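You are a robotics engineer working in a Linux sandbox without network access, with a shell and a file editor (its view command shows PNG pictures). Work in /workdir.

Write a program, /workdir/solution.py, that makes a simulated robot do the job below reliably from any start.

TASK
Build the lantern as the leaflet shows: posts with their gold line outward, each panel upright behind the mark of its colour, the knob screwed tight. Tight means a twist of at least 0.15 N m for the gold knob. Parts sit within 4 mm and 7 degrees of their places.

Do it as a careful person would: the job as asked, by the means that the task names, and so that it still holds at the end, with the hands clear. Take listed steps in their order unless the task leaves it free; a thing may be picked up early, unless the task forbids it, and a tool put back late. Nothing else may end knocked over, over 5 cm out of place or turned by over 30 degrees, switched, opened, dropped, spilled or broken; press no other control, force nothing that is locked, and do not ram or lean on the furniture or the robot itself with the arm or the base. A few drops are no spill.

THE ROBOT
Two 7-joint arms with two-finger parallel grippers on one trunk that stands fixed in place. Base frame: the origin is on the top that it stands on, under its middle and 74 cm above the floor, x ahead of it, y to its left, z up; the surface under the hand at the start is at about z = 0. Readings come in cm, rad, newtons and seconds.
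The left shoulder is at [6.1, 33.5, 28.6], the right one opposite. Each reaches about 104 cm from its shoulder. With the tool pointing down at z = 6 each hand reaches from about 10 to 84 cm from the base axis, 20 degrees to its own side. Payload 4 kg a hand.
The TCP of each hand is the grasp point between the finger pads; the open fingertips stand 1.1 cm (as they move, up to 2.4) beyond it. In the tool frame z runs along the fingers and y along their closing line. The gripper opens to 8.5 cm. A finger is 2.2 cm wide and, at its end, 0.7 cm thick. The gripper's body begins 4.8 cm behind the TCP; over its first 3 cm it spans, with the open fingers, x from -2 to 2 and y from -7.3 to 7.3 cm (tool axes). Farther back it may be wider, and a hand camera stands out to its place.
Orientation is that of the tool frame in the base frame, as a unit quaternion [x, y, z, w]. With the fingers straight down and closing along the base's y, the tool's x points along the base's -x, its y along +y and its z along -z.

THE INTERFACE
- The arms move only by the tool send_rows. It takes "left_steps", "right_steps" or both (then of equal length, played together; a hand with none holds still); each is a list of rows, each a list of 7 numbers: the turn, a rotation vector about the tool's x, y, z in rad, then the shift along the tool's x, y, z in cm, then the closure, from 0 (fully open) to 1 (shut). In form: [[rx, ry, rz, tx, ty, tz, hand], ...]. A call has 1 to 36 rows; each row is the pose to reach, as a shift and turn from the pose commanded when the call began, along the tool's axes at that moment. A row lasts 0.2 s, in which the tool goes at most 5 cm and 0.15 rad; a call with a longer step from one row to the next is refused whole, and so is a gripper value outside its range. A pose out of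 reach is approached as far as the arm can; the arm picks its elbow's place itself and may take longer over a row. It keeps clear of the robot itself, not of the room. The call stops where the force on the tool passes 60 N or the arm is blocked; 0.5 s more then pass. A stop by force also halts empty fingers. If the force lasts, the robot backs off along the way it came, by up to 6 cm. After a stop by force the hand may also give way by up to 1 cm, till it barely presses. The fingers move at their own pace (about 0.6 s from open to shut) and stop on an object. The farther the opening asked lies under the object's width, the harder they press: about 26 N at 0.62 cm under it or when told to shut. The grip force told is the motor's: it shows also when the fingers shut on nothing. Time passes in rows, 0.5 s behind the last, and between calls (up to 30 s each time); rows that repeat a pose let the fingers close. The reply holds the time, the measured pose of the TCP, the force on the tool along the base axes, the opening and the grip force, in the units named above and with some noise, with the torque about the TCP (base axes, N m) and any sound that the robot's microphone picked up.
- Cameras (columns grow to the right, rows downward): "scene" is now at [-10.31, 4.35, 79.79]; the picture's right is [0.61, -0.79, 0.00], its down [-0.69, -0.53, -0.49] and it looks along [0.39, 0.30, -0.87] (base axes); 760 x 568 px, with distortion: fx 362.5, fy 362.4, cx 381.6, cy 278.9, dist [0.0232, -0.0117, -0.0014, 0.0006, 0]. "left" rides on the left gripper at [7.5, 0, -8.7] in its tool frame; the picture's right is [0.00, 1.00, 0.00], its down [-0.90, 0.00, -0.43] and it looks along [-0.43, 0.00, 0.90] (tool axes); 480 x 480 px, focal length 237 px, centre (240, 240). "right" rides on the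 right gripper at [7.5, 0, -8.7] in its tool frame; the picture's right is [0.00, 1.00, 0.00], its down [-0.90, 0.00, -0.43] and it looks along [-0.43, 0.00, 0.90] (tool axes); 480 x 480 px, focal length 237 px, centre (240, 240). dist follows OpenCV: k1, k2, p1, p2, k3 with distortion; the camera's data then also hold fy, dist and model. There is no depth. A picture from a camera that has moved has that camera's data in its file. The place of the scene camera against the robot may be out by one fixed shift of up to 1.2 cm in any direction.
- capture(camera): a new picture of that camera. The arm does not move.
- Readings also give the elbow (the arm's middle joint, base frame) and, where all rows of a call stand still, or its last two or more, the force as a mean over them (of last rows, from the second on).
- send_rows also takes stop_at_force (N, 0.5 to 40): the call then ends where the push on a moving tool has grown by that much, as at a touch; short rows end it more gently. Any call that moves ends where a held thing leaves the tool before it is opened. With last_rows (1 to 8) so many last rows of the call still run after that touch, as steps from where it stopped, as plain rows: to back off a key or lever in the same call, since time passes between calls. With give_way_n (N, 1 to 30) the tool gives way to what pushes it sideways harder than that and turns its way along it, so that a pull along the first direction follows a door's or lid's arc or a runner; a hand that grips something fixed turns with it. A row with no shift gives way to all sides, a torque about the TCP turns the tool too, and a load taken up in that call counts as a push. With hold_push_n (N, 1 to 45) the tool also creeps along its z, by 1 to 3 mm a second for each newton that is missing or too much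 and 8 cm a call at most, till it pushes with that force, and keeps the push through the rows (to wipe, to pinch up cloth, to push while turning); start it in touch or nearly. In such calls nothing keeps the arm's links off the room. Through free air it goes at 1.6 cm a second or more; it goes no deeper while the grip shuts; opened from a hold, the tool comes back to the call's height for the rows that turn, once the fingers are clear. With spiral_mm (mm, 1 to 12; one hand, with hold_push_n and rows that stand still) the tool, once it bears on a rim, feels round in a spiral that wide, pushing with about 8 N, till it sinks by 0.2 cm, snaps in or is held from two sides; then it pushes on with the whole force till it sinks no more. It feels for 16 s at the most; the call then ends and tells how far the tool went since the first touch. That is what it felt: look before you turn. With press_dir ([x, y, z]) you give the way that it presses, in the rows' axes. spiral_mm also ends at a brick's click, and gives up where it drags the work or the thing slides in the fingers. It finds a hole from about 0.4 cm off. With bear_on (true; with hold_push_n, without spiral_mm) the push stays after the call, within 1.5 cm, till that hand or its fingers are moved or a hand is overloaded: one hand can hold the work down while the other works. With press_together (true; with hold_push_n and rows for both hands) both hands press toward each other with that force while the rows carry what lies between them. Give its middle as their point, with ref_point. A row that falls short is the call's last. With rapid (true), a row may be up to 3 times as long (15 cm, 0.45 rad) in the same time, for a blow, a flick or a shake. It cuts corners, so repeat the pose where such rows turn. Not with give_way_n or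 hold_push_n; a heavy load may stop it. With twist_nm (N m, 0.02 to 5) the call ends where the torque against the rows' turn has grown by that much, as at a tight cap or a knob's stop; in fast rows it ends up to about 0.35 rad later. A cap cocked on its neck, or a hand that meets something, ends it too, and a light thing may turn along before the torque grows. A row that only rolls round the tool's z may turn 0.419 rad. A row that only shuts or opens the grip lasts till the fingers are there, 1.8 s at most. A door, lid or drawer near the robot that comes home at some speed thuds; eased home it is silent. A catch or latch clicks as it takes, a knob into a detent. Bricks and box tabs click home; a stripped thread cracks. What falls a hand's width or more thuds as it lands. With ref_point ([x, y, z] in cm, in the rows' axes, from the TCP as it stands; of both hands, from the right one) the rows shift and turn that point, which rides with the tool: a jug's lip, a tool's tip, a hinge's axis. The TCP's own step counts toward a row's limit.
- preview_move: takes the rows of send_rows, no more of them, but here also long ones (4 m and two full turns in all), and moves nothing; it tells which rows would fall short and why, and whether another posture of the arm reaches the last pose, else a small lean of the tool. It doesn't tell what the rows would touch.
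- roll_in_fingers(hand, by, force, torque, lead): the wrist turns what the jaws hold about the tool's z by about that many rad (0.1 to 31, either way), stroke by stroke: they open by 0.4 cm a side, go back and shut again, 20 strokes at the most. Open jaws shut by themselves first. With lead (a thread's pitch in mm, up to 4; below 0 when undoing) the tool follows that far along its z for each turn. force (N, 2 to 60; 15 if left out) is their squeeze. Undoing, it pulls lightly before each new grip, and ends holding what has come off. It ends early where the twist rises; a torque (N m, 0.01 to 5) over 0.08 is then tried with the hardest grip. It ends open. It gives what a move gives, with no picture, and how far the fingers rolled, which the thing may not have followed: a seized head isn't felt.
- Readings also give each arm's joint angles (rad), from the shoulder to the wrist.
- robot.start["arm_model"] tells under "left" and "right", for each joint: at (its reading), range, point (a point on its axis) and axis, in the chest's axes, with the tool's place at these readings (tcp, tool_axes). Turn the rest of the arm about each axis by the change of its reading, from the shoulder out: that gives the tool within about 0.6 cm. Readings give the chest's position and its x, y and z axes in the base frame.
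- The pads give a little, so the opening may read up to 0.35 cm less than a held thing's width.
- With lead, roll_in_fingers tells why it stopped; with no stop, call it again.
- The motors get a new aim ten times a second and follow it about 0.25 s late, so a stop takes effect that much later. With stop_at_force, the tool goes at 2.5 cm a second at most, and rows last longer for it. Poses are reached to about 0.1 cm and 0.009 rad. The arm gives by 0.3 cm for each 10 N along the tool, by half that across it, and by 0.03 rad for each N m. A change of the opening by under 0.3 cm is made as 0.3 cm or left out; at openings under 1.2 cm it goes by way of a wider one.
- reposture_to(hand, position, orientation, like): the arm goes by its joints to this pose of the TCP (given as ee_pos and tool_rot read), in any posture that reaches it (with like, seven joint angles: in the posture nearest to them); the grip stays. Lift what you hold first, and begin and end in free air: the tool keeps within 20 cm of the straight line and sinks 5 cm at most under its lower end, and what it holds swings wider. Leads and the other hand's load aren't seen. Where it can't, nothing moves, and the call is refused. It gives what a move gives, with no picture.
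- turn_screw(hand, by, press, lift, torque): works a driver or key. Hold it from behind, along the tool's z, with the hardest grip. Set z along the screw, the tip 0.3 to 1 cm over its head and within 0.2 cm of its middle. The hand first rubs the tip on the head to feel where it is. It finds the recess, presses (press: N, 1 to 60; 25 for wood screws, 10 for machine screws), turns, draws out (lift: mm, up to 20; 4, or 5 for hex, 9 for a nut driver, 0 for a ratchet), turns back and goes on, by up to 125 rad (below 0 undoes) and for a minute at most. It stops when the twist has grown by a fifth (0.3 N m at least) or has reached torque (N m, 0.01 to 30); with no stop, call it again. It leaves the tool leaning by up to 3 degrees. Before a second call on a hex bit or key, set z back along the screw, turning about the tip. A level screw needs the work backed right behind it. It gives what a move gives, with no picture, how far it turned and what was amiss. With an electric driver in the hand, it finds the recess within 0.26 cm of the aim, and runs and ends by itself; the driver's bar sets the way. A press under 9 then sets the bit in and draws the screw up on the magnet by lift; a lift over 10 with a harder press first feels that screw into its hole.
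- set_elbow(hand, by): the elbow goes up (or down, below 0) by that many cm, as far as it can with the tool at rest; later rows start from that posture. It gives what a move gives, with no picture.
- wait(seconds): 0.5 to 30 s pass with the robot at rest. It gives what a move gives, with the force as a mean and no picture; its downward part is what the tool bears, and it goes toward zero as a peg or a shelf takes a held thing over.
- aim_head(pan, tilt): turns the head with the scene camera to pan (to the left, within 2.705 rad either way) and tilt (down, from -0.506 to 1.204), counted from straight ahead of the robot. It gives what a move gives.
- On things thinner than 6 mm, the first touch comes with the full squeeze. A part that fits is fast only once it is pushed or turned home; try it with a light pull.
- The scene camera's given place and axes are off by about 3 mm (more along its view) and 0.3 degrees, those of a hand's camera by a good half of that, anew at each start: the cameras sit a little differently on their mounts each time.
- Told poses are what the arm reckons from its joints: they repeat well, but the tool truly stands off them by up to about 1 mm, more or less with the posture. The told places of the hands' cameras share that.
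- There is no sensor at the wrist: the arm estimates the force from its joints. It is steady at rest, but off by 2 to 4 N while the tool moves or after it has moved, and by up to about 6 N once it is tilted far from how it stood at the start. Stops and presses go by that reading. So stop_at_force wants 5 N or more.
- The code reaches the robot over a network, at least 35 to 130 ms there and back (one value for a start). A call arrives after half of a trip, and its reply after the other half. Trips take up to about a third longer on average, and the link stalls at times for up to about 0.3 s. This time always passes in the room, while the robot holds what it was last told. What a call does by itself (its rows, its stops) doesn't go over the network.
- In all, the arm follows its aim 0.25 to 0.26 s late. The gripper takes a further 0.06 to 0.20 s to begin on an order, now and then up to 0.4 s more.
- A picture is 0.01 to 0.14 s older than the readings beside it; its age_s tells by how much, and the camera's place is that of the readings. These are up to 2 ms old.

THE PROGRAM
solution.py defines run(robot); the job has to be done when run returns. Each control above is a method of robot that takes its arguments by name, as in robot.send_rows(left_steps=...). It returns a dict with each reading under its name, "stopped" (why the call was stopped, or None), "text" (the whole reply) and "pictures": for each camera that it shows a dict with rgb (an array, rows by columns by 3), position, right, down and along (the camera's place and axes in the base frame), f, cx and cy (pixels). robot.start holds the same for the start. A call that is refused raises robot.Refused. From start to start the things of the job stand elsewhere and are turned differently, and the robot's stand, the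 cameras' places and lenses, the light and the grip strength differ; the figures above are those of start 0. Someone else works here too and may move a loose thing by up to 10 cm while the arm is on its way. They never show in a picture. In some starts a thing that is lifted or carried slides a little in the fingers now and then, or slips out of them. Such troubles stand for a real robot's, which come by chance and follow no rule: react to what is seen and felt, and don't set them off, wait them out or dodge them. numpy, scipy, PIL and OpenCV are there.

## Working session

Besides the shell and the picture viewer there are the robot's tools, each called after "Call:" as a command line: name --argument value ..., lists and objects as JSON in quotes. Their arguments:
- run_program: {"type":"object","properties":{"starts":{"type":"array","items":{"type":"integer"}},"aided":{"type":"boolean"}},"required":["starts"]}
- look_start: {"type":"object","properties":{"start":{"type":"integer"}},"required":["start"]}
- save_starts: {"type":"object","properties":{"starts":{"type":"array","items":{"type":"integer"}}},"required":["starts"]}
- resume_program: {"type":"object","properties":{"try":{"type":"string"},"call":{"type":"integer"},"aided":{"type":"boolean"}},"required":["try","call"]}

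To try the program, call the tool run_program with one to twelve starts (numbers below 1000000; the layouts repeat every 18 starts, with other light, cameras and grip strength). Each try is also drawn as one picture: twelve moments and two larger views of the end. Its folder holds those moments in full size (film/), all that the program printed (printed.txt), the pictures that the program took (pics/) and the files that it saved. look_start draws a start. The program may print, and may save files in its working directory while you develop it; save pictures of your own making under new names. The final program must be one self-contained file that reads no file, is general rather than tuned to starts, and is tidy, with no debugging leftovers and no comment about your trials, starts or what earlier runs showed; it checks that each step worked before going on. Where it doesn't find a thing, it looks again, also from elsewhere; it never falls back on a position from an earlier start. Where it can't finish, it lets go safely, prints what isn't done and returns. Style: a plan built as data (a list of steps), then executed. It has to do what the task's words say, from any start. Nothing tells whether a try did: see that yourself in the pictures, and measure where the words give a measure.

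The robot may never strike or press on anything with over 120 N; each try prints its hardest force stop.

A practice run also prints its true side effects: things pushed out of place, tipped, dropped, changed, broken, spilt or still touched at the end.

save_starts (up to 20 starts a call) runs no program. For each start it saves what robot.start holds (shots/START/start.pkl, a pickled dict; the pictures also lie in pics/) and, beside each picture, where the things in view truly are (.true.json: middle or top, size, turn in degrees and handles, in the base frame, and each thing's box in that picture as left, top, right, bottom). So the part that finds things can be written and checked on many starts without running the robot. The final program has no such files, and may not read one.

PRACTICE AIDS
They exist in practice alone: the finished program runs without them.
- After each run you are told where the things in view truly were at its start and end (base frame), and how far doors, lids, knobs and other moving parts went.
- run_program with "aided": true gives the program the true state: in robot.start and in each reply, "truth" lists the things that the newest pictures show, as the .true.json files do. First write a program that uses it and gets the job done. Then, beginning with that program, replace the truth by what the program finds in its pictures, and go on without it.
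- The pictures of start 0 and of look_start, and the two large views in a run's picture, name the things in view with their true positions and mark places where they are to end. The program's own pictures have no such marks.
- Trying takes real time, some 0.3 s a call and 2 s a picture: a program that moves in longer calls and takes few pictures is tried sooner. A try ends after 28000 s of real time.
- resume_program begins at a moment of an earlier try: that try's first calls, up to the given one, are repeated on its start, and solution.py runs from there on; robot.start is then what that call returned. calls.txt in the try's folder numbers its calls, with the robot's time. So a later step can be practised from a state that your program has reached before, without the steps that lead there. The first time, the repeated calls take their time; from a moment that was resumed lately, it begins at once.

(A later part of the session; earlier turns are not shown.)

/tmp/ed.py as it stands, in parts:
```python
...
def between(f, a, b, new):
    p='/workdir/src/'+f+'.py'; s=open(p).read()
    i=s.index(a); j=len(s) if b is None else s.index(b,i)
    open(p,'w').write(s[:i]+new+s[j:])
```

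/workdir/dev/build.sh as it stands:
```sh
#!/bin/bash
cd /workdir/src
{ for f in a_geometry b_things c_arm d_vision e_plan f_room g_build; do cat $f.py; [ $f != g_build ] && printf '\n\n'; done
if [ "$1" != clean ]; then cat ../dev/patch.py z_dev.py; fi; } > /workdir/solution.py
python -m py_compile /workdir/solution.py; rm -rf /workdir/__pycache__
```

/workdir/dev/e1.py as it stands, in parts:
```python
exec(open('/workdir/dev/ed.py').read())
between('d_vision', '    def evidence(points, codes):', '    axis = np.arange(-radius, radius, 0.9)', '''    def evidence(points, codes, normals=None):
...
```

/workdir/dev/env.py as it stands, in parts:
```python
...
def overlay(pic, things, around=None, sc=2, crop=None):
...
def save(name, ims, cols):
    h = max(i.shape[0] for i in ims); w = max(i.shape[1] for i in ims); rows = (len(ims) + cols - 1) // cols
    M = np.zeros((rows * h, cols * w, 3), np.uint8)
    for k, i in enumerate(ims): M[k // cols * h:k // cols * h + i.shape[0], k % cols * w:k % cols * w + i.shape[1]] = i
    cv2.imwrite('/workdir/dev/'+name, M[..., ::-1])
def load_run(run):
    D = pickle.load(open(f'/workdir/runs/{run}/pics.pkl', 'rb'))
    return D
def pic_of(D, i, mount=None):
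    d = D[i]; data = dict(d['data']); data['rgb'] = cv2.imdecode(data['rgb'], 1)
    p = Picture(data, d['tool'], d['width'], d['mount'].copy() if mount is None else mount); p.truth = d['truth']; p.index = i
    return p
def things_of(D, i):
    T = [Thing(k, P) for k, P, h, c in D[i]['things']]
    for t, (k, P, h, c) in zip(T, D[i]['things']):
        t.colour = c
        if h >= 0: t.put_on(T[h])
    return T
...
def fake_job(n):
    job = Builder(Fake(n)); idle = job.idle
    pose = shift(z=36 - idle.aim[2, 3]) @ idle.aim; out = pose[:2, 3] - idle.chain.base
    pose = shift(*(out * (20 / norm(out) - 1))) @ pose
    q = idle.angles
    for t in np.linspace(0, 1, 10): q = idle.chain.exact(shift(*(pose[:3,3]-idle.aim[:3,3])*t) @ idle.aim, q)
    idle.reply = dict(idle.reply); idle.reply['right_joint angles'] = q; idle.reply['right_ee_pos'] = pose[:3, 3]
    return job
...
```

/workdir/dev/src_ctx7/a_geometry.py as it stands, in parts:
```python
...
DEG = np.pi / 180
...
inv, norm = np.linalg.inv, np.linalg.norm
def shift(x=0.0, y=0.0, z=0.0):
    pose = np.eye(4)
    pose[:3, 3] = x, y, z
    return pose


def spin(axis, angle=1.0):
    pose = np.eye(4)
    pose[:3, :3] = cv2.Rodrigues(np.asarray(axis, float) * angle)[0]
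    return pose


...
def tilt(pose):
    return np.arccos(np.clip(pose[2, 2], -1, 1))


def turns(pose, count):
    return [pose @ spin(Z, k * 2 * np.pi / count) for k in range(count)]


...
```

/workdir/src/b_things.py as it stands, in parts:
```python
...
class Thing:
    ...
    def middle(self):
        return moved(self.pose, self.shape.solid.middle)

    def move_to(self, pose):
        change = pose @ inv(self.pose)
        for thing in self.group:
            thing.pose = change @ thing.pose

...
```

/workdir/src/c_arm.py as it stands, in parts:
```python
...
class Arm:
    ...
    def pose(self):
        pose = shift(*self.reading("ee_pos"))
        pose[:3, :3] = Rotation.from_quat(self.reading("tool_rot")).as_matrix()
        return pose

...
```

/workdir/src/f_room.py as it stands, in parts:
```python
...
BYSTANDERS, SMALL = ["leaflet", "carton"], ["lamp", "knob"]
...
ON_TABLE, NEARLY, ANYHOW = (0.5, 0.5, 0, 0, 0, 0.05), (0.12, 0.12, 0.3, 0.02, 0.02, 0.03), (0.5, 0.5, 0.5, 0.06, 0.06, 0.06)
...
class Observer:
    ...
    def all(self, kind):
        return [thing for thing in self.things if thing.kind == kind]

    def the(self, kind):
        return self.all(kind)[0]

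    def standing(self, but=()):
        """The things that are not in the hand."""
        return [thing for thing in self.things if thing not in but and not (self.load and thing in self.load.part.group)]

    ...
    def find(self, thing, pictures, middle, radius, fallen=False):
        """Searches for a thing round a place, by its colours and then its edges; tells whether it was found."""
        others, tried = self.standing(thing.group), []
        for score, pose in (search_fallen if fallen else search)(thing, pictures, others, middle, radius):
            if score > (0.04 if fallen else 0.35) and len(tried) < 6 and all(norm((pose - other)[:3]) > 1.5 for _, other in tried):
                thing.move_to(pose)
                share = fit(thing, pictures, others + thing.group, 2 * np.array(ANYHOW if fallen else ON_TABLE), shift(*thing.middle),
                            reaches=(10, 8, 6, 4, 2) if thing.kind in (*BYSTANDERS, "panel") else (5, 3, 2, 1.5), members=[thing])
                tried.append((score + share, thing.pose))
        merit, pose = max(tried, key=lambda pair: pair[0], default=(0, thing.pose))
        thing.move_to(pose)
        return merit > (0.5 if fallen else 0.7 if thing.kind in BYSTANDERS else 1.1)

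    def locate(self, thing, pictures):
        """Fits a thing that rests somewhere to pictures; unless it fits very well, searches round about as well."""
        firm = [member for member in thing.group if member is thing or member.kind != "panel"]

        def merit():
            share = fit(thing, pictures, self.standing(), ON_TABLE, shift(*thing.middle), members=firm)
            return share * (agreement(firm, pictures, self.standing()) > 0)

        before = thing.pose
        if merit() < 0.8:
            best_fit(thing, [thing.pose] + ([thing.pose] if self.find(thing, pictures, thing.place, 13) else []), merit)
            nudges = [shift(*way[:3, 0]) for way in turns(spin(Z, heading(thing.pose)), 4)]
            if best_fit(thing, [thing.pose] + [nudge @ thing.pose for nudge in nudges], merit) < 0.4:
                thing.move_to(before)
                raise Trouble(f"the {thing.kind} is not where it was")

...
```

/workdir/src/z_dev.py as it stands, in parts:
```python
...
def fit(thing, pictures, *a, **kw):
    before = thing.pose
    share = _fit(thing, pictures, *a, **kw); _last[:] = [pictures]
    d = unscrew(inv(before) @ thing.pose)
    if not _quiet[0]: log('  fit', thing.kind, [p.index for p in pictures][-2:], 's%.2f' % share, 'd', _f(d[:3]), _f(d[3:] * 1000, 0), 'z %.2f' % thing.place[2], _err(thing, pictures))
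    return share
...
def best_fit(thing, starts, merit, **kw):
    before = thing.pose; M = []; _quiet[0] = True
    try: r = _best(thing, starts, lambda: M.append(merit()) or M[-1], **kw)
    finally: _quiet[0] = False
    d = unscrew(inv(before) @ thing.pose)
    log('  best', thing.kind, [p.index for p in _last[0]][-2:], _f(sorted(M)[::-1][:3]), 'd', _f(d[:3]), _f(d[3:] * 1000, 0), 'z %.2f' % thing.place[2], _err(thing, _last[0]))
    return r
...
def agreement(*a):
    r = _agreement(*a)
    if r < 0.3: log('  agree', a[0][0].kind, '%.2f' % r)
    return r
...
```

```bash
cd /workdir && cat src/z_dev.py dev/patch_drop.py dev/env.py dev/sim.py dev/sim2.py dev/t43.py dev/t42.py dev/lg.sh
```

```text
# ======== dev logging
import pickle, traceback, time
np.set_printoptions(precision=3, suppress=True, linewidth=200)
_log = open('log.txt', 'w'); _pics = []; _truth = {}; _J = []
def log(*a): print(*a, file=_log, flush=True)
def _f(v, n=2): return '[' + ' '.join(('%.' + str(n) + 'f') % x for x in v) + ']'
_call = Arm.call; _n = [0]; _verbose = [False]
def call(self, control, aim, **kw):
    t0 = time.time()
    try:
        return _call(self, control, aim, **kw)
    finally:
        r = self.reply; _n[0] += 1
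        extra = [l for l in r['text'].split('\n') if not l.startswith(('left', 'right', 'chest', 'head', 'time'))]
        extra = ['TOUCH' if 'changed by as much' in e else e for e in extra]
        if _verbose[0] or extra:
            log('   #%d' % _n[0], control[:4], 't%.0f' % r['time_s'], _f(self.pose[:3, 3]), 'e', _f((self.pose - aim)[:3, 3]) if aim is not None else '', 'F', _f(self.reading('wrist_force'), 0), 'w', self.width, *extra)
Arm.call = call
Job = Builder
_picture = Job.picture
def picture(self, *a, **k):
    cap = self.robot.capture; got = {}
    class R:
        def capture(s, **kw):
            got.update(cap(**kw)); return got
    real, self.robot = self.robot, R()
    try: p = _picture(self, *a, **k)
    finally: self.robot = real
    _n[0] += 1
    d = dict(got['pictures']['left']); d['rgb'] = cv2.imencode('.png', d['rgb'])[1]
    p.index = len(_pics); p.truth = got.get('truth') or []
    _pics.append(dict(data=d, tool=self.arm.pose, width=self.arm.opening, truth=p.truth, mount=self.mount.copy(), call=_n[0],
        things=[(t.kind, t.pose, self.things.index(t.holder) if t.holder else -1, t.colour) for t in self.things], load=self.load and self.things.index(self.load.part)))
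    return p
Job.picture = picture
def _err(thing, pictures):
    c = [t for p in pictures[-1:] for t in p.truth if t['name'].endswith(thing.kind)]
    if not c: return ''
    mid = moved(thing.pose, thing.shape.solid.middle)
    t = min(c, key=lambda t: norm(mid - t['centre']))
    rep = np.degrees(thing.shape.repeat) or 1e-9
    return 'T %s yaw %.1f tilt %s/%.0f' % (_f(t['centre'] - mid), (t['yaw'] - np.degrees(heading(thing.pose)) + rep / 2) % rep - rep / 2, t['tilt'], np.degrees(tilt(thing.pose)))
_fit = fit; _quiet = [False]
def fit(thing, pictures, *a, **kw):
    before = thing.pose
    share = _fit(thing, pictures, *a, **kw); _last[:] = [pictures]
    d = unscrew(inv(before) @ thing.pose)
    if not _quiet[0]: log('  fit', thing.kind, [p.index for p in pictures][-2:], 's%.2f' % share, 'd', _f(d[:3]), _f(d[3:] * 1000, 0), 'z %.2f' % thing.place[2], _err(thing, pictures))
    return share
_best = best_fit; _last = []
def best_fit(thing, starts, merit, **kw):
    before = thing.pose; M = []; _quiet[0] = True
    try: r = _best(thing, starts, lambda: M.append(merit()) or M[-1], **kw)
    finally: _quiet[0] = False
    d = unscrew(inv(before) @ thing.pose)
    log('  best', thing.kind, [p.index for p in _last[0]][-2:], _f(sorted(M)[::-1][:3]), 'd', _f(d[:3]), _f(d[3:] * 1000, 0), 'z %.2f' % thing.place[2], _err(thing, _last[0]))
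    return r
_fallen = search_fallen
def search_fallen(*a):
    r = _fallen(*a); log('  fallen', a[0].kind, *['%.2f %s %.0f' % (x[0], _f(x[1][:3, 3], 1), np.degrees(tilt(x[1]))) for x in r[:1]]); return r
_agreement = agreement
def agreement(*a):
    r = _agreement(*a)
    if r < 0.3: log('  agree', a[0][0].kind, '%.2f' % r)
    return r
_search = search
def search(*a):
    r = _search(*a); log('  search', a[0].kind, *['%.2f %s' % (x[0], _f(x[1][:3, 3], 1)) for x in r[:1]]); return r
_choose = choose_moves
def choose_moves(*a, **kw):
    t0 = time.process_time(); r = _choose(*a, **kw)
    if r: log(' moves', a[0][0].kind, ['%.1f@%d' % (m.cost, round(np.degrees(np.arcsin(-m.grasp[2, 0])))) for m in r], 'q', *[_f(q) for m in r[:1] for q in (m.pick_angles, m.place_angles)], '%.1fs' % (time.process_time() - t0))
    return r
_pinch = Job.pinch
def pinch(self, move):
    try: _pinch(self, move)
    finally: log('  pinch', move.part.kind, 't%.0f' % self.arm.reply['time_s'], 'w %.2f' % self.arm.width, 'lean %.0f' % np.degrees(np.arcsin(-move.grasp[2, 0])))
Job.pinch = pinch
def _wrap(name, verbose=False):
    f = getattr(Job, name)
    def g(self, *a, **kw):
        log(name.upper(), '#%d' % _n[0], *[x if isinstance(x, str) else x.kind for x in a if isinstance(x, (str, Thing, Fitting))]); _J[:] = [self]
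        old, _verbose[0] = _verbose[0], verbose
        try: return f(self, *a, **kw)
        except Trouble as e:
            log('  TROUBLE', name, e); raise
        finally: _verbose[0] = old
    setattr(Job, name, g)
for _name in DEV_WRAP: _wrap(_name.rstrip('!'), _name.endswith('!'))
PLAN = [s._replace(action=getattr(Job, s.action.__name__)) for s in PLAN]
_run = run
def run(robot):
    t0 = time.time()
    try: _run(robot)
    except Exception:
        log(traceback.format_exc()); print(traceback.format_exc()[-400:])
    log('END mount', _J and _J[0].mount, 'cpu %.0f wall %.0f rss %.0f' % (time.process_time(), time.time() - t0, __import__('resource').getrusage(0).ru_maxrss / 1e3))
    pickle.dump(_pics, open('pics.pkl', 'wb'))

DEV_WRAP = ['survey', 'read_foot', 'read_posts', 'set_aside!', 'assemble', 'lower', 'check_seated', 'recover', 'find_lost', 'examine', 'put_back', 'give_up']
PLAN = [s for s in PLAN if 'panel' not in s.name][:12] + PLAN[-1:]
_F = dict(mode=None, done=set(), rng=None)
_take, _rows, _swing, _grip = Builder.take, Arm.rows, Arm.swing, Arm.grip
def take(self, move, drop):
    if _F['rng'] is None:
        _F['rng'] = np.random.default_rng(int(abs(self.mount).sum() * 1e6)); _F['odd'] = _F['rng'].integers(2)
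    k = sum(p.kind == 'post' for p in self.the('foot').load)
    if move.part.kind == 'post' and k % 2 == _F['odd'] and k not in _F['done']:
        _F['done'].add(k); _F['mode'] = 'lift' if _F['rng'].random() < 0.35 else 'transit'
    _F['job'] = self
    try: _take(self, move, drop)
    finally: _F['mode'] = None
Builder.take = take
def _drop(arm, way):
    log('  INJECT', _F['mode'], _f(arm.pose[:3, 3])); _F['mode'] = None
    arm.closure = 1 - 3.0 / OPEN; arm.held = 0
    _rows(arm, [shift(*way * k) @ arm.aim for k in range(1, 5)])
    raise Slipped('injected')
def swing(self, angles, pose=None, halvings=2):
    rng = _F['rng']
    if _F['mode'] == 'transit' and self.held and (pose is not None or rng.random() < 0.5):
        at = self.angles; mid = at + (angles - at) * rng.uniform(0.1, 0.85)
        _swing(self, mid); way = (self.chain.forward(mid + 0.05 * (angles - at))[0] - self.chain.forward(mid)[0])[:3, 3]
        _drop(self, way / norm(way) * 0.7)
    if halvings < 2: log("  HALVED", halvings, _f(self.angles), _f(angles))
    _swing(self, angles, pose, halvings)
def rows(self, poses, **o):
    rng = _F['rng']
    if _F['mode'] == 'lift' and self.held and len(poses) > 6:
        _rows(self, poses[:rng.integers(1, len(poses) - 1)]); _drop(self, np.r_[rng.normal(size=2) * 0.1, 0.4])
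    return _rows(self, poses, **o)
def grip(self, width):
    _grip(self, width)
    if width == 0 and abs(self.aim[2, 2]) < 0.999 and self.aim[2, 3] < 9 and _F['done']:
        p = _F['job'].picture(); log('  GRIPPED', p.index, self.width, [(t['centre'], t['yaw'], t['tilt']) for t in p.truth if t['tilt'] > 3 and t['name'].endswith('post')])
Arm.swing, Arm.rows, Arm.grip = swing, rows, grip
import pickle, glob, json, time, sys
for f in ['a_geometry','b_things','c_arm','d_vision','e_plan','f_room','g_build']: exec(compile(open(f'/workdir/src/{f}.py').read(), f, 'exec'))
np.set_printoptions(precision=3, suppress=True, linewidth=170)
def tool_of(r, side='left'):
    T = shift(*r[side+'_ee_pos']); T[:3,:3] = Rotation.from_quat(r[side+'_tool_rot']).as_matrix(); return T
def survey(run):
    V = pickle.load(open(glob.glob(f'/workdir/runs/{run}/views.pkl')[0],'rb')); mount = np.zeros(6)
    truth = {}
    for p, r, t in V:
        for x in t or []: truth[(x['name'], tuple(x['centre']))] = x
    return [Picture(p, tool_of(r), r['left_gripper_width'], mount) for p, r, t in V], list(truth.values())
def true_thing(t):
    kind = t['name'].split()[-1]
    P = shift(t['centre'][0], t['centre'][1], t['foot_top_z'][0]) @ spin(Z, t['yaw']*DEG)
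    if kind == 'post': P = P @ shift(0.16)
    if kind == 'knob' and t['tilt'] > 45: P = P @ shift(0, 1.65, 1.33) @ spin(X, np.pi/2)
    th = Thing(kind, P); th.colour = t['name'].split()[0]; return th
def overlay(pic, things, around=None, sc=2, crop=None):
    im = cv2.resize(np.clip(pic.rgb,0,255).astype(np.uint8), None, fx=sc, fy=sc, interpolation=cv2.INTER_CUBIC)
    if things:
        pt, n, px, f = find_edges(pic, things, around or things, 1.5)
        for a, b, ok in zip(pic.pixels(pt), px, f):
            cv2.circle(im, tuple(((a+.5)*sc).astype(int)), 1, (0,255,0) if ok and norm(a-b)<.8 else (255,0,255), -1)
    if crop is not None:
        c, h = ((pic.pixels(crop[0])+.5)*sc).astype(int), int(crop[1]*sc)
        im = np.pad(im, ((h,h),(h,h),(0,0))); c = np.clip(c, 0, 480*sc); im = im[c[1]:c[1]+2*h, c[0]:c[0]+2*h]
    return im
def save(name, ims, cols):
    h = max(i.shape[0] for i in ims); w = max(i.shape[1] for i in ims); rows = (len(ims) + cols - 1) // cols
    M = np.zeros((rows * h, cols * w, 3), np.uint8)
    for k, i in enumerate(ims): M[k // cols * h:k // cols * h + i.shape[0], k % cols * w:k % cols * w + i.shape[1]] = i
    cv2.imwrite('/workdir/dev/'+name, M[..., ::-1])
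def load_run(run):
    D = pickle.load(open(f'/workdir/runs/{run}/pics.pkl', 'rb'))
    return D
def pic_of(D, i, mount=None):
    d = D[i]; data = dict(d['data']); data['rgb'] = cv2.imdecode(data['rgb'], 1)
    p = Picture(data, d['tool'], d['width'], d['mount'].copy() if mount is None else mount); p.truth = d['truth']; p.index = i
    return p
def things_of(D, i):
    T = [Thing(k, P) for k, P, h, c in D[i]['things']]
    for t, (k, P, h, c) in zip(T, D[i]['things']):
        t.colour = c
        if h >= 0: t.put_on(T[h])
    return T
class Fake:
    def __init__(s, n): s.start = pickle.load(open(f'/workdir/shots/{n}/start.pkl', 'rb'))
def fake_job(n):
    job = Builder(Fake(n)); idle = job.idle
    pose = shift(z=36 - idle.aim[2, 3]) @ idle.aim; out = pose[:2, 3] - idle.chain.base
    pose = shift(*(out * (20 / norm(out) - 1))) @ pose
    q = idle.angles
    for t in np.linspace(0, 1, 10): q = idle.chain.exact(shift(*(pose[:3,3]-idle.aim[:3,3])*t) @ idle.aim, q)
    idle.reply = dict(idle.reply); idle.reply['right_joint angles'] = q; idle.reply['right_ee_pos'] = pose[:3, 3]
    return job
def topview(things, marks=(), sc=5):
    im = np.full((120*sc, 120*sc, 3), 255, np.uint8); px = lambda p: (np.c_[105 - p[:,1], 105 - p[:,0]] * sc).astype(np.int32)
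    col = dict(any=(90,90,90), red=(220,30,30), brown=(100,60,40), tan=(220,180,120), white=(200,200,200), gold=(230,190,0))
    for r in (25, 62, 84): cv2.circle(im, tuple(px(np.array([[6,33]]))[0]), r*sc, (180,180,255))
    cv2.circle(im, tuple(px(np.array([[6,33]]))[0]), 5*sc, (0,0,255))
    for t in things:
        for pc in t.shape.solid.pieces: cv2.fillConvexPoly(im, cv2.convexHull(px(moved(t.pose, pc.corners))), col[pc.colour])
    for k, m in enumerate(marks): cv2.putText(im, str(k), tuple(px(np.array([m]))[0]), 0, 0.5, (0,120,0), 2)
    return im
# kinematic dry run of the plan on surveyed layouts
exec(open('/workdir/dev/env.py').read())
class Refused(Exception): pass
def surveyed(run):
    D=load_run(run); n=int(run.split('start')[1]); job=fake_job(n%18); job.overview=P=[pic_of(D,i,job.mount) for i in range(7)]
    i=next((i for i,d in enumerate(D) if i>16 and any(c for *_,c in d['things'])),None)
    if i is not None:
        job.things=things_of(D,i)
    else:
        for kind in KINDS:
            thing=Thing(kind,np.eye(4)); content,slots=CONTENTS.get(kind,(None,[]))
            for slot in slots: Thing(content,slot,thing)
            if job.find(thing,P,job.chain.base+(35,10),68): job.things+=thing.group
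        for k,p in enumerate(job.all('panel')): p.colour='red' if k<3 else 'cream'
    job.marks=['red','cream']*3
    return job
def dry(job, verbose=False):
    arm=job.arm; arm.reply=dict(arm.reply); st=dict(swings=0,loaded=0,high=0)
    def setq(q,pose):
        arm.reply['left_joint angles']=q; arm.reply['left_ee_pos']=pose[:3,3]; arm.reply['left_tool_rot']=Rotation.from_matrix(pose[:3,:3]).as_quat(); arm.aim=pose
    def rows(poses,**o):
        for p in poses:
            q=job.chain.exact(p,arm.angles)
            if norm(unscrew(inv(p)@job.chain.forward(q)[0]))>0.3 or (abs(q)>job.chain.high).any(): raise Trouble('sim: short %s'%q)
            setq(q,p)
            if o.get('stop_at_force')==7 and job.load and (p@job.load.pose)[2,3]<job.load.move.goal[2,3]: return True
        return False
    def swing(q,pose=None):
        setq(q,job.chain.forward(q)[0] if pose is None else pose); st['swings']+=1
        if job.load: st['loaded']+=1; st['high']=max(st['high'],moved(arm.pose@job.load.pose,job.load.part.shape.solid.corners)[:,2].min())
    def grip(w): arm.reply['left_gripper_width']=w; arm.held=0
    arm.rows,arm.swing,arm.grip=rows,swing,grip
    job.pinch=lambda move: grip(move.handling.width)
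    for n in ('look_at','locate','close_views','check_seated','measure_load'): setattr(job,n,lambda *a,**k:None)
    job.examine=lambda p: True; job.foot_has_moved=lambda: False; job.read_foot=lambda: None
    def look_again():
        while job.lost:
            p,l=job.lost.pop(); job.things+=p.group; p.put_on(l[0][1])
        grip(OPEN); job.travel(shift(*job.chain.base,42)@shift(30)@pointing_down(0,0)@spin(Z,.5))
    job.look_again=look_again
    class P:
        free=None; maps=np.ones((1,1,1))
        def cells(s,pts,f):
            z=np.zeros(pts.shape[:-1],int); l=job.the('leaflet'); loc=moved(inv(l.pose),pts)
            ok=sum(p.cells(pts,p.free)[2]&(p.maps[p.cells(pts,p.free)[:2]+(0,)]>.5) for p in ov)>0
            for t in start: ok|=norm(pts[...,:2]-t[:2],axis=-1)<t[2]
            return z,z,ok
    ov=job.overview; start=[(*t.place[:2],t.shape.solid.radius+2) for t in job.things if t.kind in('lamp','crown','roof','knob')]; job.overview=[P()]
    job.roll=lambda *a: True; job.turn_home=lambda m: grip(4.6)
    out=[]; _m=job.moves
    def moves(*a):
        r=_m(*a)
        if r: out.append('%s%.0f@%d'%(r[0].part.kind[:2],r[0].cost,round(np.degrees(np.arcsin(-r[0].grasp[2,0])))))
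        return r
    job.moves=moves; _s=job.set_aside
    def set_aside(part,*a):
        was=part.place.copy(); n=len(out); r=_s(part,*a); out[n:]=out[n:][-1:]; out.append('[ASIDE %s %s by %.0f tilt %.0f]'%(part.kind,r,norm(part.place-was),np.degrees(tilt(part.pose)))); return r
    job.set_aside=set_aside
    rows([shift(z=k)@arm.aim for k in range(8)])
    return out,st
def play(job,out,first='put the lamp'):
    k=next(i for i,s in enumerate(PLAN) if s.name.startswith(first))
    for step in PLAN[k:]:
        for attempt in range(3):
            try:
                if attempt: job.recover()
                getattr(job,step.action.__name__)(*step.arguments); job.variety=0; break
            except Trouble as e: out.append('<<%s: %s>>'%(step.name,e))
        else: return
if __name__=='__main__':
  for run in sys.argv[1:]:
    job=surveyed(run); t0=time.time(); out,st=dry(job); play(job,out)
    print(run,'r=%.0f'%norm(job.the('foot').place[:2]-job.chain.base),'%.0fs'%(time.time()-t0),st['swings'],st['loaded'],'%.0f'%st['high'],' '.join(out),flush=True)
# kinematic dry run of recoveries: a part lies on the table near its home
import sys; a=sys.argv; sys.argv=a[:1]
exec(open('/workdir/dev/sim.py').read())
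kind=a[1]; rng=np.random.default_rng(1)
for run in a[2:]:
  for rep in range(3):
    job=surveyed(run); out,st=dry(job); foot=job.the('foot')
    if kind in('panel','knob'):
        for p,c in zip(job.all('post'),CORNERS): p.move_to(foot.pose@c@shift(z=.6)); p.put_on(foot)
    if kind!='lamp': job.the('lamp').move_to(foot.pose@shift(z=2)); job.the('lamp').put_on(foot)
    if kind=='knob':
        for p,c in zip(job.all('panel'),RED_PANEL.seats): p.move_to(foot.pose@c[0]); p.put_on(foot)
        for k,z in (('crown',CROWN_SEAT),('roof',ROOF_SEAT)): job.the(k).move_to(foot.pose@shift(z=z)); job.the(k).put_on(foot)
    part=job.all(kind)[rng.integers(len(job.all(kind)))]; home=part.place.copy(); part.put_on(None); sp=job.space(part)
    for _ in range(500):
        part.move_to(shift(*(home[:2]+rng.normal(size=2)*7),5)@spin(Z,rng.random()*6.3)@spin(X,np.pi/2)@spin(Z,rng.random()*6.3*(kind!='panel')))
        part.move_to(part.shape.laid_flat(part.pose,True))
        pts=moved(part.pose,part.shape.skin)*(1,1,0)
        if cKDTree(sp.points[:,:2]).query(pts[:,:2])[0].min()>1 and all(job.overview[0].cells(pts[None],None)[2][0]): break
    t0=time.time(); gap=cKDTree(sp.points[:,:2]).query(pts[:,:2])[0].min()
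    try:
        f={'post':POST,'panel':RED_PANEL._replace(colour=part.colour),'knob':KNOB,'lamp':LAMP}[kind]; job.bring(f); out.append('OK' if job.load.part is part else 'OTHER')
    except Trouble as e: out.append(str(e))
    print(run[-3:],'r %.0f gap %.1f %.0fs'%(norm(pts.mean(0)[:2]-job.chain.base),gap,time.time()-t0),*out,flush=True)
exec(open('/workdir/dev/env.py').read())
D=load_run('028_start60'); ims=[]
for i in (156,157,158,167,168,170,173,174):
    T=things_of(D,i if i not in (167,168,170) else 158); part=[t for t in T if t.kind=='knob'][0]
    p=pic_of(D,i); ims.append(overlay(p,[part] if i in(156,158,173) else None,T,sc=4,crop=(part.middle,45)))
    print(i,[(t['centre'],t['yaw'],t['tilt']) for t in p.truth if 'knob' in t['name']], part.middle)
save('o.png',ims,4)
# offline replay of all examine calls in a run
exec(open('/workdir/dev/env.py').read())
import re
for run in sys.argv[1:]:
    D=load_run(run); L=open(f'/workdir/runs/{run}/log.txt').read().split('\n'); job=fake_job(int(run.split('start')[1])%18)
    for k,l in enumerate(L):
        if l.startswith('EXAMINE'):
            m=next(re.search(r'\[(\d+), (\d+)\]',x) for x in L[k:] if x.startswith('  fit')); j=int(m.group(2)); P=[pic_of(D,i) for i in range(j-3,j+1)]
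            T=things_of(D,j); kind=l.split()[-1]
            tr=[t for p in P for t in p.truth if t['name'].endswith(kind) and t['centre'][2]>-1 and (t['tilt']>20 or t['centre'][2]<7)]
            if not tr: continue
            t=tr[0]; job.things=[x for x in T if not (x.kind==kind and x.holder is None)]; part=Thing(kind,np.eye(4))
            if t['tilt']<20: continue
            ok=job.find(part,P,np.array(t['centre']),8,True); job.views_round=lambda *a:P; t0=time.time(); r=job.examine(part)
            sh=fit(part,P,job.things+[part],(1e-3,)*6,reaches=(1.5,))
            print(run,j,ok,r,'%.2f'%sh,(t['centre']-part.middle).round(2),t['tilt'],round(np.degrees(tilt(part.pose))),'up',part.pose[2,:2].round(2),'%.1fs'%(time.time()-t0))
#!/bin/bash
# compact log: lg.sh run
grep -vE "agree|search|best foot|(fit|best) (roof|crown|knob|panel rack|post rack|foot|lamp)|^ moves" runs/$1/log.txt | cut -c1-${2:-150}
```

```bash
cd /workdir && cp -r src dev/src_ctx8 && dev/build.sh && (timeout 500 python dev/sim.py 022_start18 021_start1 021_start2 022_start21 021_start4 022_start23 > dev/o1.txt 2>&1 & timeout 500 python dev/sim.py 021_start6 020_start7 021_start8 020_start9 021_start10 021_start11 > dev/o2.txt 2>&1; wait; cat dev/o1.txt dev/o2.txt)
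```

```text
022_start18 r=28 55s 105 54 33 la7@40 fo2@15 [ASIDE foot True by 9 tilt 0] po3@18 po3@18 po4@18 po5@10 po5@-10 po6@25 pa9@40 pa11@40 pa11@55 [ASIDE panel True by 45 tilt 90] pa5@32 pa7@25 pa8@32 pa10@40 cr2@-12 ro3@12 kn6@45 [ASIDE knob True by 21 tilt 0] kn3@0
021_start1 r=45 34s 68 33 34 la5@40 po2@-18 po3@-10 po3@-18 po3@0 po3@-10 po4@-18 pa3@-25 pa3@-10 pa4@-18 pa5@25 pa7@32 pa8@32 cr2@0 ro2@12 kn9@45 [ASIDE knob True by 2 tilt 0] kn2@0
021_start2 r=50 30s 67 36 34 la4@40 po3@-18 po3@-18 po3@-10 po3@-18 po4@-18 po4@18 pa3@18 pa4@-18 pa5@25 pa5@32 pa6@-18 pa7@32 cr2@0 ro2@0 kn5@-45 [ASIDE knob True by 4 tilt 0] kn2@0
022_start21 r=48 31s 64 33 34 la4@40 po3@-18 po3@-10 po3@-18 po3@-18 po3@-18 po3@-10 pa2@10 pa3@18 pa4@10 pa5@-18 pa5@25 pa7@25 cr3@12 ro4@-24 kn2@0
021_start4 r=48 32s 65 33 34 la4@40 po2@-18 po3@-18 po3@-18 po3@-10 po4@-18 po4@18 pa4@10 pa5@18 pa5@-18 pa7@25 pa7@32 pa9@40 cr2@0 ro2@12 kn2@0
022_start23 r=59 33s 73 39 40 la4@40 po3@-10 po3@-18 po3@-18 po3@-18 po4@-10 po5@0 pa3@-18 pa3@-10 pa3@-10 pa5@25 pa6@25 pa6@25 cr3@-12 ro3@12 kn5@-45 [ASIDE knob True by 5 tilt 0] kn2@0
021_start6 r=50 30s 73 37 32 la5@40 po3@-18 po3@-18 po3@-10 po3@-18 po3@-18 po4@-10 pa4@25 pa4@18 pa5@18 pa7@32 pa8@-25 pa9@40 cr2@12 ro3@-12 kn5@45 [ASIDE knob True by 6 tilt 0] kn2@0
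020_start7 r=52 40s 70 36 34 la9@-24 [ASIDE lamp True by 28 tilt 0] la4@40 po3@-10 po3@-10 po3@-18 po3@-18 po3@-10 po4@-10 pa3@-10 pa3@10 pa3@-10 pa4@18 pa5@25 pa6@25 cr2@-12 ro3@12 kn2@0
021_start8 r=52 29s 65 35 32 la4@40 po2@-18 po3@0 po3@0 po3@-18 po3@-18 po3@-18 pa3@10 pa3@18 pa4@-10 pa6@18 pa6@25 pa7@32 cr3@-24 ro3@12 kn2@0
020_start9 r=58 28s 67 36 40 la5@40 fo1@15 [ASIDE foot True by 12 tilt 0] po3@-18 po3@-18 po3@-18 po3@-10 po4@10 po4@-10 pa2@10 pa3@-10 pa3@10 pa2@10 pa3@18 pa5@-18 cr7@-46 ro3@0 kn2@0
021_start10 r=48 31s 74 41 34 la5@40 po2@-18 po3@-10 po3@-10 po3@-18 po3@0 po4@-18 pa4@18 pa5@25 pa7@25 pa6@18 pa8@32 pa10@40 cr2@12 ro2@12 kn8@45 [ASIDE knob True by 5 tilt 0] kn2@0
021_start11 r=55 42s 77 40 34 la6@40 po2@-18 po3@-18 po3@-18 po3@-10 po4@0 po4@-10 pa4@-10 pa5@25 pa5@10 pa7@-25 pa7@32 pa9@40 cr3@-24 ro2@12 kn1@90 [ASIDE knob True by 2 tilt 90] kn4@-45 [ASIDE knob True by 2 tilt 0] kn2@0
```

```bash
cd /workdir && dev/lg.sh 028_start60 170 | tail -60; cat runs/028_start60/printed.txt
```

```text
  best panel [136] [0.94 0.94 0.82] d [8.31 1.66 -0.59] [-11 1 -1] z 15.39 T [0.12 0.06 0.11] yaw 0.5 tilt 1/1
CHECK_SEATED #508 panel
  fit panel [137, 138] s0.88 d [0.09 -0.09 -0.04] [-4 -1 -17] z 1.96 T [-0.02 -0.03 0.04] yaw -0.3 tilt 0/0
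ASSEMBLE #512 crown
  pinch crown t1423 w 3.44 lean 12
LOWER #529
   #537 send t1490 [53.28 47.78 16.60] e [0.02 0.02 0.86] F [0 0 1] w 3.44 TOUCH
CHECK_SEATED #540 crown
ASSEMBLE #544 roof
  pinch roof t1557 w 2.84 lean -12
LOWER #564
   #571 send t1650 [53.56 48.30 20.46] e [-0.01 -0.03 0.77] F [-1 0 2] w 2.84 TOUCH
CHECK_SEATED #574 roof
SCREW_KNOB #578 knob
SET_ASIDE #578 knob
  TROUBLE set_aside the knob is not where it was
  TROUBLE screw_knob the knob is not where it was
RECOVER #591
FIND_LOST #607 knob
SCREW_KNOB #616 knob
SET_ASIDE #616 knob
  pinch knob t1851 w 4.56 lean -45
  TROUBLE set_aside the fingers did not close on the knob as expected
  TROUBLE screw_knob the fingers did not close on the knob as expected
RECOVER #632
SCREW_KNOB #649 knob
SET_ASIDE #649 knob
  TROUBLE screw_knob no grip takes the knob off its place
RECOVER #649
FIND_LOST #667 knob
SCREW_KNOB #676 knob
SET_ASIDE #676 knob
  TROUBLE screw_knob no grip takes the knob off its place
RECOVER #676
FIND_LOST #693 knob
SCREW_KNOB #702 knob
SET_ASIDE #702 knob
  TROUBLE screw_knob no grip takes the knob off its place
RECOVER #702
FIND_LOST #719 knob
SCREW_KNOB #728 knob
SET_ASIDE #728 knob
  TROUBLE screw_knob no grip takes the knob off its place
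RECOVER #728
FIND_LOST #745 knob
SCREW_KNOB #754 knob
SET_ASIDE #754 knob
  TROUBLE screw_knob no grip takes the knob off its place
RECOVER #754
FIND_LOST #771 knob
SCREW_KNOB #780 knob
SET_ASIDE #780 knob
  TROUBLE screw_knob no grip takes the knob off its place
RECOVER #780
FIND_LOST #797 knob
SCREW_KNOB #806 knob
SET_ASIDE #806 knob
  TROUBLE screw_knob no grip takes the knob off its place
GIVE_UP #806
END mount [ 0.033  0.072 -0.321  0.001  0.003  0.001] cpu 425 wall 2997
screw the knob tight: the knob is not where it was
screw the knob tight: the fingers did not close on the knob as expected
screw the knob tight: no grip takes the knob off its place
screw the knob tight: no grip takes the knob off its place
screw the knob tight: no grip takes the knob off its place
screw the knob tight: no grip takes the knob off its place
screw the knob tight: no grip takes the knob off its place
screw the knob tight: no grip takes the knob off its place
screw the knob tight: no grip takes the knob off its place
Not done: screw the knob tight; take the hand clear
```

```bash
cd /workdir && cat > dev/t45.py <<'E'
# offline: the knob of 028_start60 with the new rests
import sys; a=sys.argv; sys.argv=a[:1]
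exec(open('/workdir/dev/sim.py').read())
D=load_run('028_start60'); print(len(D))
for ids in ([156,157,158],[166,167,168,169],[173,174]):
    P=[pic_of(D,i) for i in ids]; job=fake_job(60%18); job.things=things_of(D,ids[0] if ids[0]!=166 else 158); k=job.the('knob')
    print(ids,[(t['centre'],t['yaw'],t['tilt']) for p in P[-1:] for t in p.truth if 'knob' in t['name']], k.middle)
    try: job.locate(k,P); print('  located',k.middle,np.degrees(tilt(k.pose)),np.degrees(np.arctan2(k.pose[1,2],k.pose[0,2])))
    except Trouble as e: print('  ',e)
    job.things.remove(k)
    for f in (False,True):
        r=job.find(k,P,k.place,22,f); print('  find',f,r,k.middle,np.degrees(tilt(k.pose)),np.degrees(np.arctan2(k.pose[1,2],k.pose[0,2])))
for i in range(150,200):
    print(i,D[i]['call'],[(t['centre'],t['yaw'],t['tilt']) for t in D[i]['truth'] if 'knob' in t['name']])
E
python dev/t45.py; python dev/t43.py
```

```text
248
[156, 157, 158] [] [31.531 55.75   1.33 ]
  located [40.887 55.937  1.353] 90.0 -35.12768727788944
  find False True [39.734 56.58   1.162] 110.55046953410152 146.7461968469901
  find True True [41.274 55.06   1.243] 103.7925678711168 -58.3846707400572
[166, 167, 168, 169] [] [40.142 56.291  1.33 ]
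  located [39.595 56.772  1.353] 90.0 146.21492222807493
  find False True [40.059 56.319  1.162] 110.55046953410154 -74.5256363267805
  find True True [39.87  56.551  0.606] 157.78630639337555 148.82618980347104
[173, 174] [] [38.558 57.363  1.353]
  located [39.664 56.684  1.162] 110.55046953410152 146.29159706051766
  find False True [41.267 56.02   1.162] 110.55046953410154 -8.220537226949116
  find True True [39.461 56.774  1.289] 106.8757914297138 147.57678119229544
150 560 []
151 563 []
152 565 []
153 567 []
154 575 []
155 577 []
156 582 []
157 584 []
158 588 []
159 590 []
160 595 []
161 597 []
162 599 []
163 601 []
164 603 []
165 605 []
166 607 []
167 610 []
168 612 []
169 614 []
170 616 []
171 620 []
172 622 []
173 626 []
174 628 []
175 637 []
176 639 []
177 641 []
178 643 []
179 645 []
180 647 []
181 649 []
182 655 []
183 657 []
184 659 []
185 661 []
186 663 []
187 665 []
188 667 []
189 670 []
190 672 []
191 674 []
192 676 []
193 681 []
194 683 []
195 685 []
196 687 []
197 689 []
198 691 []
199 693 []
156 [] [31.531 55.75   1.33 ]
157 [] [31.531 55.75   1.33 ]
158 [] [40.142 56.291  1.33 ]
167 [] [40.142 56.291  1.33 ]
168 [] [40.142 56.291  1.33 ]
170 [] [40.142 56.291  1.33 ]
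173 [] [38.558 57.363  1.353]
174 [] [38.558 57.363  1.353]
```

View /workdir/dev/o.png

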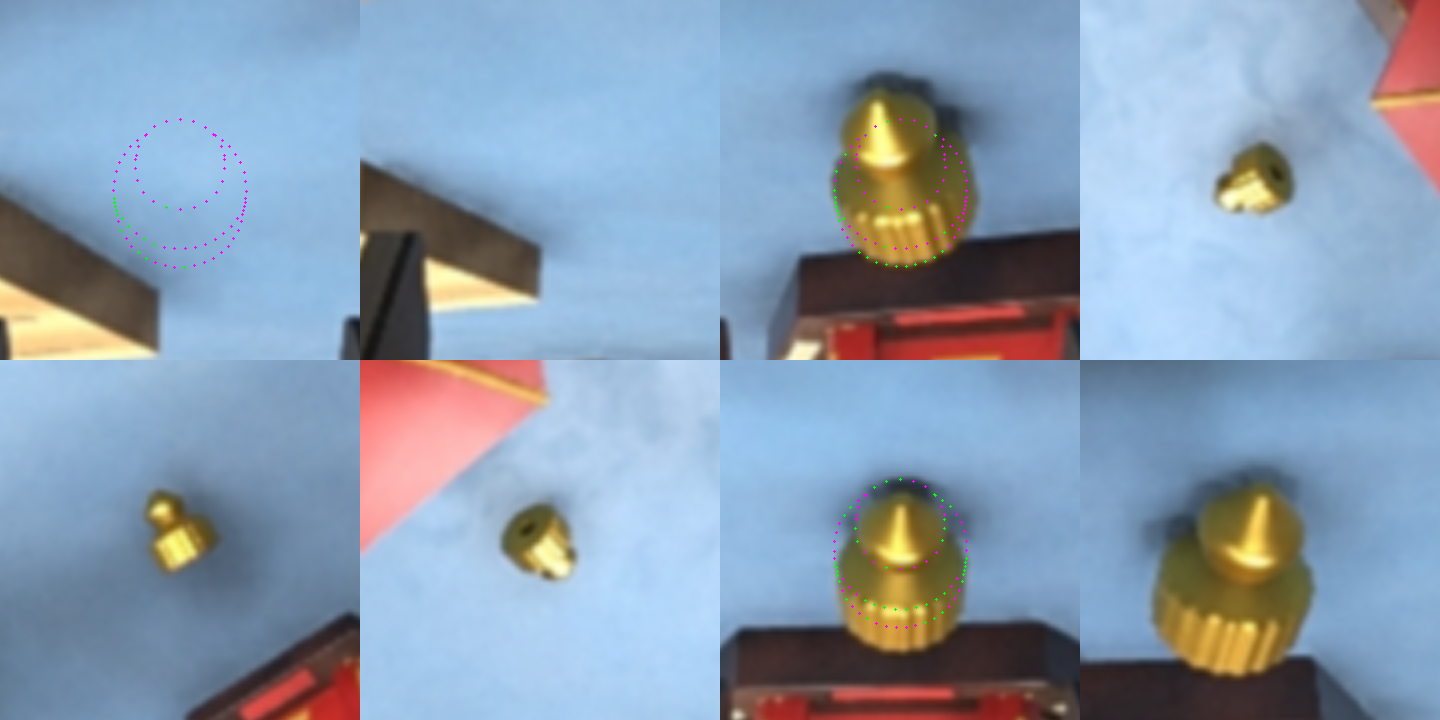

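```bash
cd /workdir && cat > dev/t46.py <<'E'
import sys; a=sys.argv; sys.argv=a[:1]
exec(open('/workdir/dev/sim.py').read())
D=load_run('028_start60'); ims=[]
for ids in ([157,158,159],[167,168,169,170],[173,174],[171,172]):
    P=[pic_of(D,i) for i in ids]; job=fake_job(60%18); job.things=things_of(D,158); k=job.the('knob')
    R=[]; t0=time.time()
    for rest in k.shape.rests:
      for yaw in range(0,360,30) if tilt(rest)>.1 else [0]:
        k.move_to(shift(40.1,56.3)@spin(Z,yaw*DEG)@rest)
        s=fit(k,P,job.standing(),2*np.array(ON_TABLE)*(1,1,1,1,1,3),shift(*k.middle),reaches=(8,5,3,2,1.5,1.5))
        R.append((s,agreement([k],P,job.standing()),round(np.degrees(tilt(k.pose))),round(np.degrees(np.arctan2(k.pose[1,2],k.pose[0,2]))),k.middle,k.pose))
    R.sort(key=lambda r:-r[0]); print(ids,'%.1fs'%(time.time()-t0))
    for r in R[:6]: print('   %.2f %.2f'%r[:2],*r[2:5])
    k.move_to(R[0][5]); ims+=[overlay(p,[k],job.things,sc=4,crop=(k.middle,40)) for p in P]
save('o.png',ims,4)
E
python dev/t46.py
```

```text
[157, 158, 159] 3.2s
   0.63 0.77 111 148 [39.601 56.73   1.162]
   0.52 0.72 111 137 [39.725 56.831  1.162]
   0.44 0.74 111 158 [39.813 56.273  1.162]
   0.41 0.40 111 -123 [39.779 56.526  1.162]
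   0.40 0.45 90 39 [40.565 56.26   1.353]
   0.40 0.70 90 -22 [40.629 56.306  1.353]
[167, 168, 169, 170] 3.8s
   0.93 0.42 111 148 [39.589 56.732  1.162]
   0.93 0.41 111 147 [39.589 56.737  1.162]
   0.93 0.42 111 147 [39.59  56.735  1.162]
   0.57 0.21 111 -165 [39.468 56.045  1.162]
   0.51 0.28 90 -80 [39.996 56.396  1.353]
   0.51 0.48 0 -86 [40.023 56.565  1.65 ]
[173, 174] 1.7s
   0.72 0.83 111 146 [39.674 56.683  1.162]
   0.71 0.85 111 146 [39.676 56.682  1.162]
   0.44 0.83 90 168 [39.923 56.21   1.353]
   0.43 0.43 111 30 [40.269 56.266  1.162]
   0.43 0.73 111 167 [39.711 56.3    1.162]
   0.43 0.86 90 175 [40.321 55.986  1.353]
[171, 172] 2.1s
   0.66 0.85 111 147 [39.692 56.683  1.162]
   0.62 0.85 111 146 [39.7   56.685  1.162]
   0.45 0.39 90 91 [39.947 56.386  1.353]
   0.45 0.72 111 166 [39.57  56.395  1.162]
   0.45 0.47 111 31 [40.413 56.237  1.162]
   0.45 0.77 90 -34 [40.466 56.104  1.353]
```

View /workdir/dev/o.png

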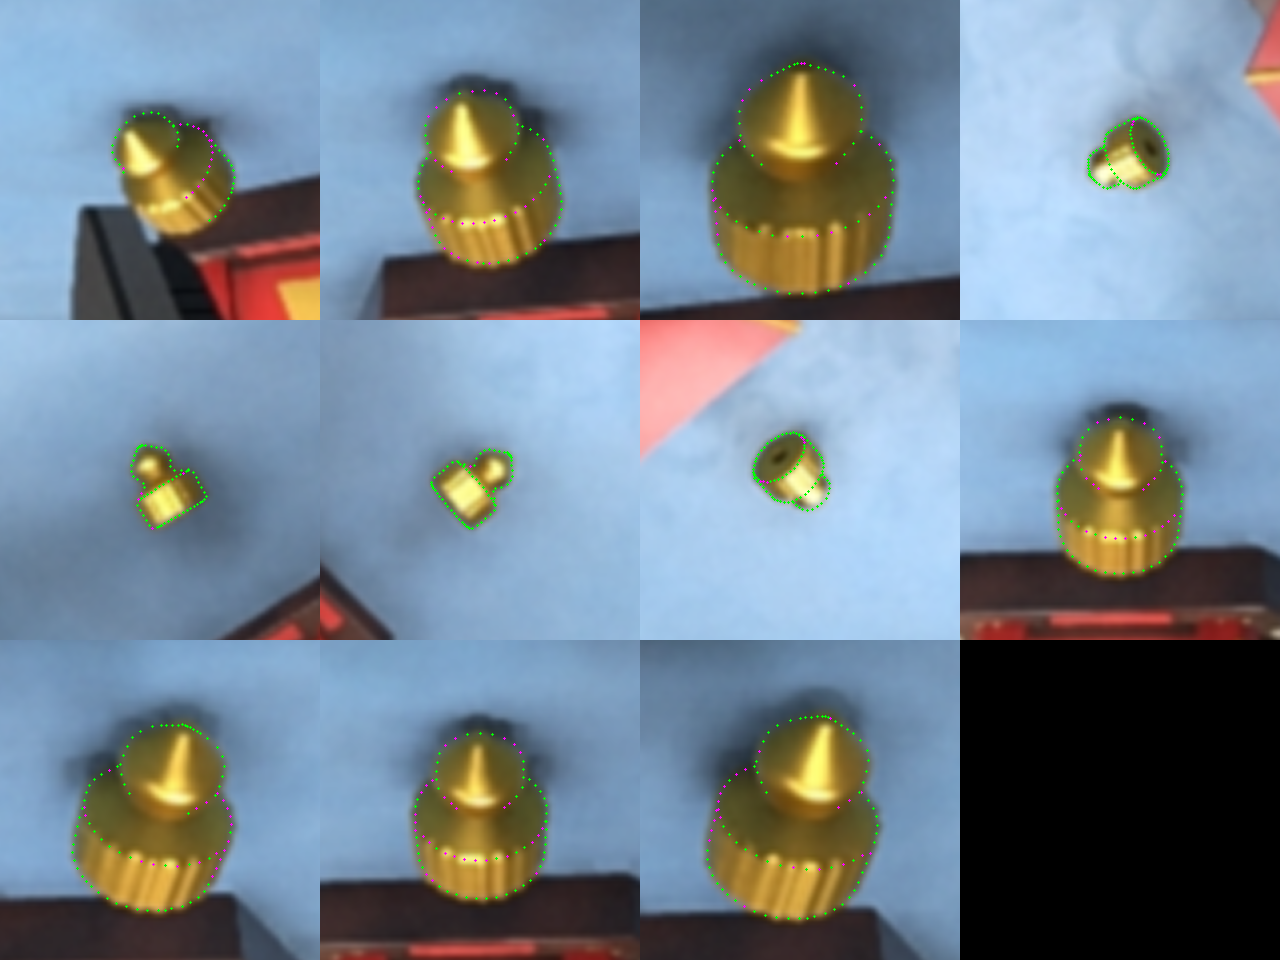

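```bash
cd /workdir && python - <<'E'
exec(open('/workdir/dev/ed.py').read())
between('f_room', '        others, tried = self.standing(thing.group), []', '    def locate(', '''        others, tried = self.standing(thing.group), []

        def edges():
            return fit(thing, pictures, others + thing.group, 2 * np.array(ANYHOW if fallen else ON_TABLE), shift(*thing.middle),
                       reaches=(10, 8, 6, 4, 2) if thing.kind in (*BYSTANDERS, "panel") else (6, 4, 3, 2, 1.5), members=[thing])

        for score, pose in (search_fallen if fallen else search)(thing, pictures, others, middle, radius):
            if score > (0.04 if fallen else 0.35) and len(tried) < 6 and all(norm((pose - other)[:3]) > 1.5 for *_, other in tried):
                thing.move_to(pose)
                tried.append((score, edges(), thing.pose))
        score, share, pose = max(tried, key=lambda one: one[0] + one[1], default=(0, 0, thing.pose))
        thing.move_to(pose)
        if tried and len(thing.shape.rests) > 1 and not fallen:
            sides = turns(shift(*thing.middle[:2]), 12)
            share = best_fit(thing, [pose] + [side @ rest for side in sides for rest in thing.shape.rests], edges)
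        return score + share > (0.5 if fallen else 0.7 if thing.kind in BYSTANDERS else 1.1)

''')
E
cat dev/ed.py; sed -i 's/^for i in range(150,200):/for i in range(0):/' dev/t45.py; python dev/t45.py
cat > dev/t47.py <<'E'
# knob from the overview pictures and first close views in many runs
exec(open('/workdir/dev/env.py').read())
import os
for run in sys.argv[1:]:
    if not os.path.exists(f'/workdir/runs/{run}/pics.pkl'): continue
    D=load_run(run); job=fake_job(int(run.split('start')[1])%18); P=[pic_of(D,i) for i in range(7)]
    job.things=things_of(D,20); k=job.the('knob'); old=k.pose; job.things.remove(k); t0=time.time()
    r=job.find(k,P,job.the('foot').place,35)
    tr=[t for d in D[:20] for t in d['truth'] if 'knob' in t['name']][:1]
    d=lambda P:(round(np.degrees(tilt(P))),round(np.degrees(np.arctan2(P[1,2],P[0,2]))))
    print(run,r,'%.1fs'%(time.time()-t0),'new',d(k.pose),'old',d(old),[((t['centre']-k.middle).round(2),t['tilt'],round(t['yaw']-90)) for t in tr])
E
python dev/t47.py 022_start18 021_start1 021_start2 022_start21 021_start4 022_start23 021_start6 020_start7 021_start8 020_start9 021_start10 021_start11 020_start12 021_start13 021_start14 021_start15 021_start16 022_start35
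```

```text
import re
def sub(f, old, new, n=1):
    p='/workdir/src/'+f+'.py'; s=open(p).read()
    assert s.count(old)>=1, (f, old[:60])
    assert n==0 or s.count(old)==n, (f, old[:60], s.count(old))
    open(p,'w').write(s.replace(old,new))
def between(f, a, b, new):
    p='/workdir/src/'+f+'.py'; s=open(p).read()
    i=s.index(a); j=len(s) if b is None else s.index(b,i)
    open(p,'w').write(s[:i]+new+s[j:])
248
[156, 157, 158] [] [31.531 55.75   1.33 ]
  located [40.698 55.322  1.162] 110.55046953410152 -72.62732709691838
  find False True [39.728 56.59   1.162] 110.55046953410154 146.72947155061354
  find True True [40.077 56.876  1.852] 65.48424600032743 116.2614736557614
[166, 167, 168, 169] [] [40.142 56.291  1.33 ]
  located [39.57  56.747  1.162] 110.55046953410151 146.70153595699063
  find False True [39.572 56.745  1.162] 110.55046953410152 146.98596109400137
  find True True [39.576 56.751  1.234] 110.76253054929616 146.76384051592882
[173, 174] [] [38.558 57.363  1.353]
  located [39.671 56.683  1.162] 110.55046953410152 146.33844936755935
  find False True [41.497 55.996  1.162] 110.55046953410152 -6.037303811256745
  find True True [39.464 56.768  1.289] 107.55444464890925 148.02233109803893
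022_start18 True 6.6s new (0, 102) old (0, -90) []
021_start1 True 9.0s new (0, 175) old (90, 23) [(array([ 0.4 ,  0.25, -0.35]), 90, 33)]
021_start2 True 8.7s new (90, 149) old (90, 150) [(array([-0.21, -0.07, -0.05]), 90, -211)]
022_start21 True 8.5s new (0, -103) old (0, -90) [(array([0.25, 0.14, 0.05]), 0, -227)]
021_start4 True 5.7s new (90, 42) old (0, 91) [(array([ 0.08, -0.01, -0.05]), 90, 46)]
022_start23 True 5.5s new (90, -71) old (90, -85) [(array([-5.81, -6.35, -0.05]), 90, -84)]
021_start6 True 8.3s new (90, 105) old (90, 92) [(array([ 0.17,  0.44, -0.05]), 90, -253)]
020_start7 True 8.1s new (0, 145) old (0, 0) []
021_start8 True 9.9s new (0, 37) old (0, -90) []
020_start9 True 9.2s new (90, 31) old (0, 0) []
021_start10 True 10.4s new (90, 22) old (90, 162) [(array([ 0.02,  0.07, -0.05]), 90, 22)]
021_start11 True 9.9s new (90, -30) old (90, -29) [(array([-0.2 , -0.04, -0.05]), 90, -28)]
020_start12 True 9.6s new (90, 132) old (90, 133) [(array([-0.06,  0.15, -0.05]), 90, -228)]
021_start13 True 10.3s new (0, 14) old (0, -90) [(array([-0.17, -0.26,  0.05]), 0, -250)]
021_start14 True 9.9s new (0, -114) old (0, -90) []
021_start15 True 10.0s new (0, 159) old (0, 91) [(array([ 0.  , -0.05,  0.05]), 0, -214)]
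021_start16 True 10.4s new (0, -50) old (0, -90) [(array([0.16, 0.2 , 0.05]), 0, -228)]
022_start35 True 10.6s new (90, -121) old (90, -122) [(array([-0.17, -0.18, -0.05]), 90, -123)]
```

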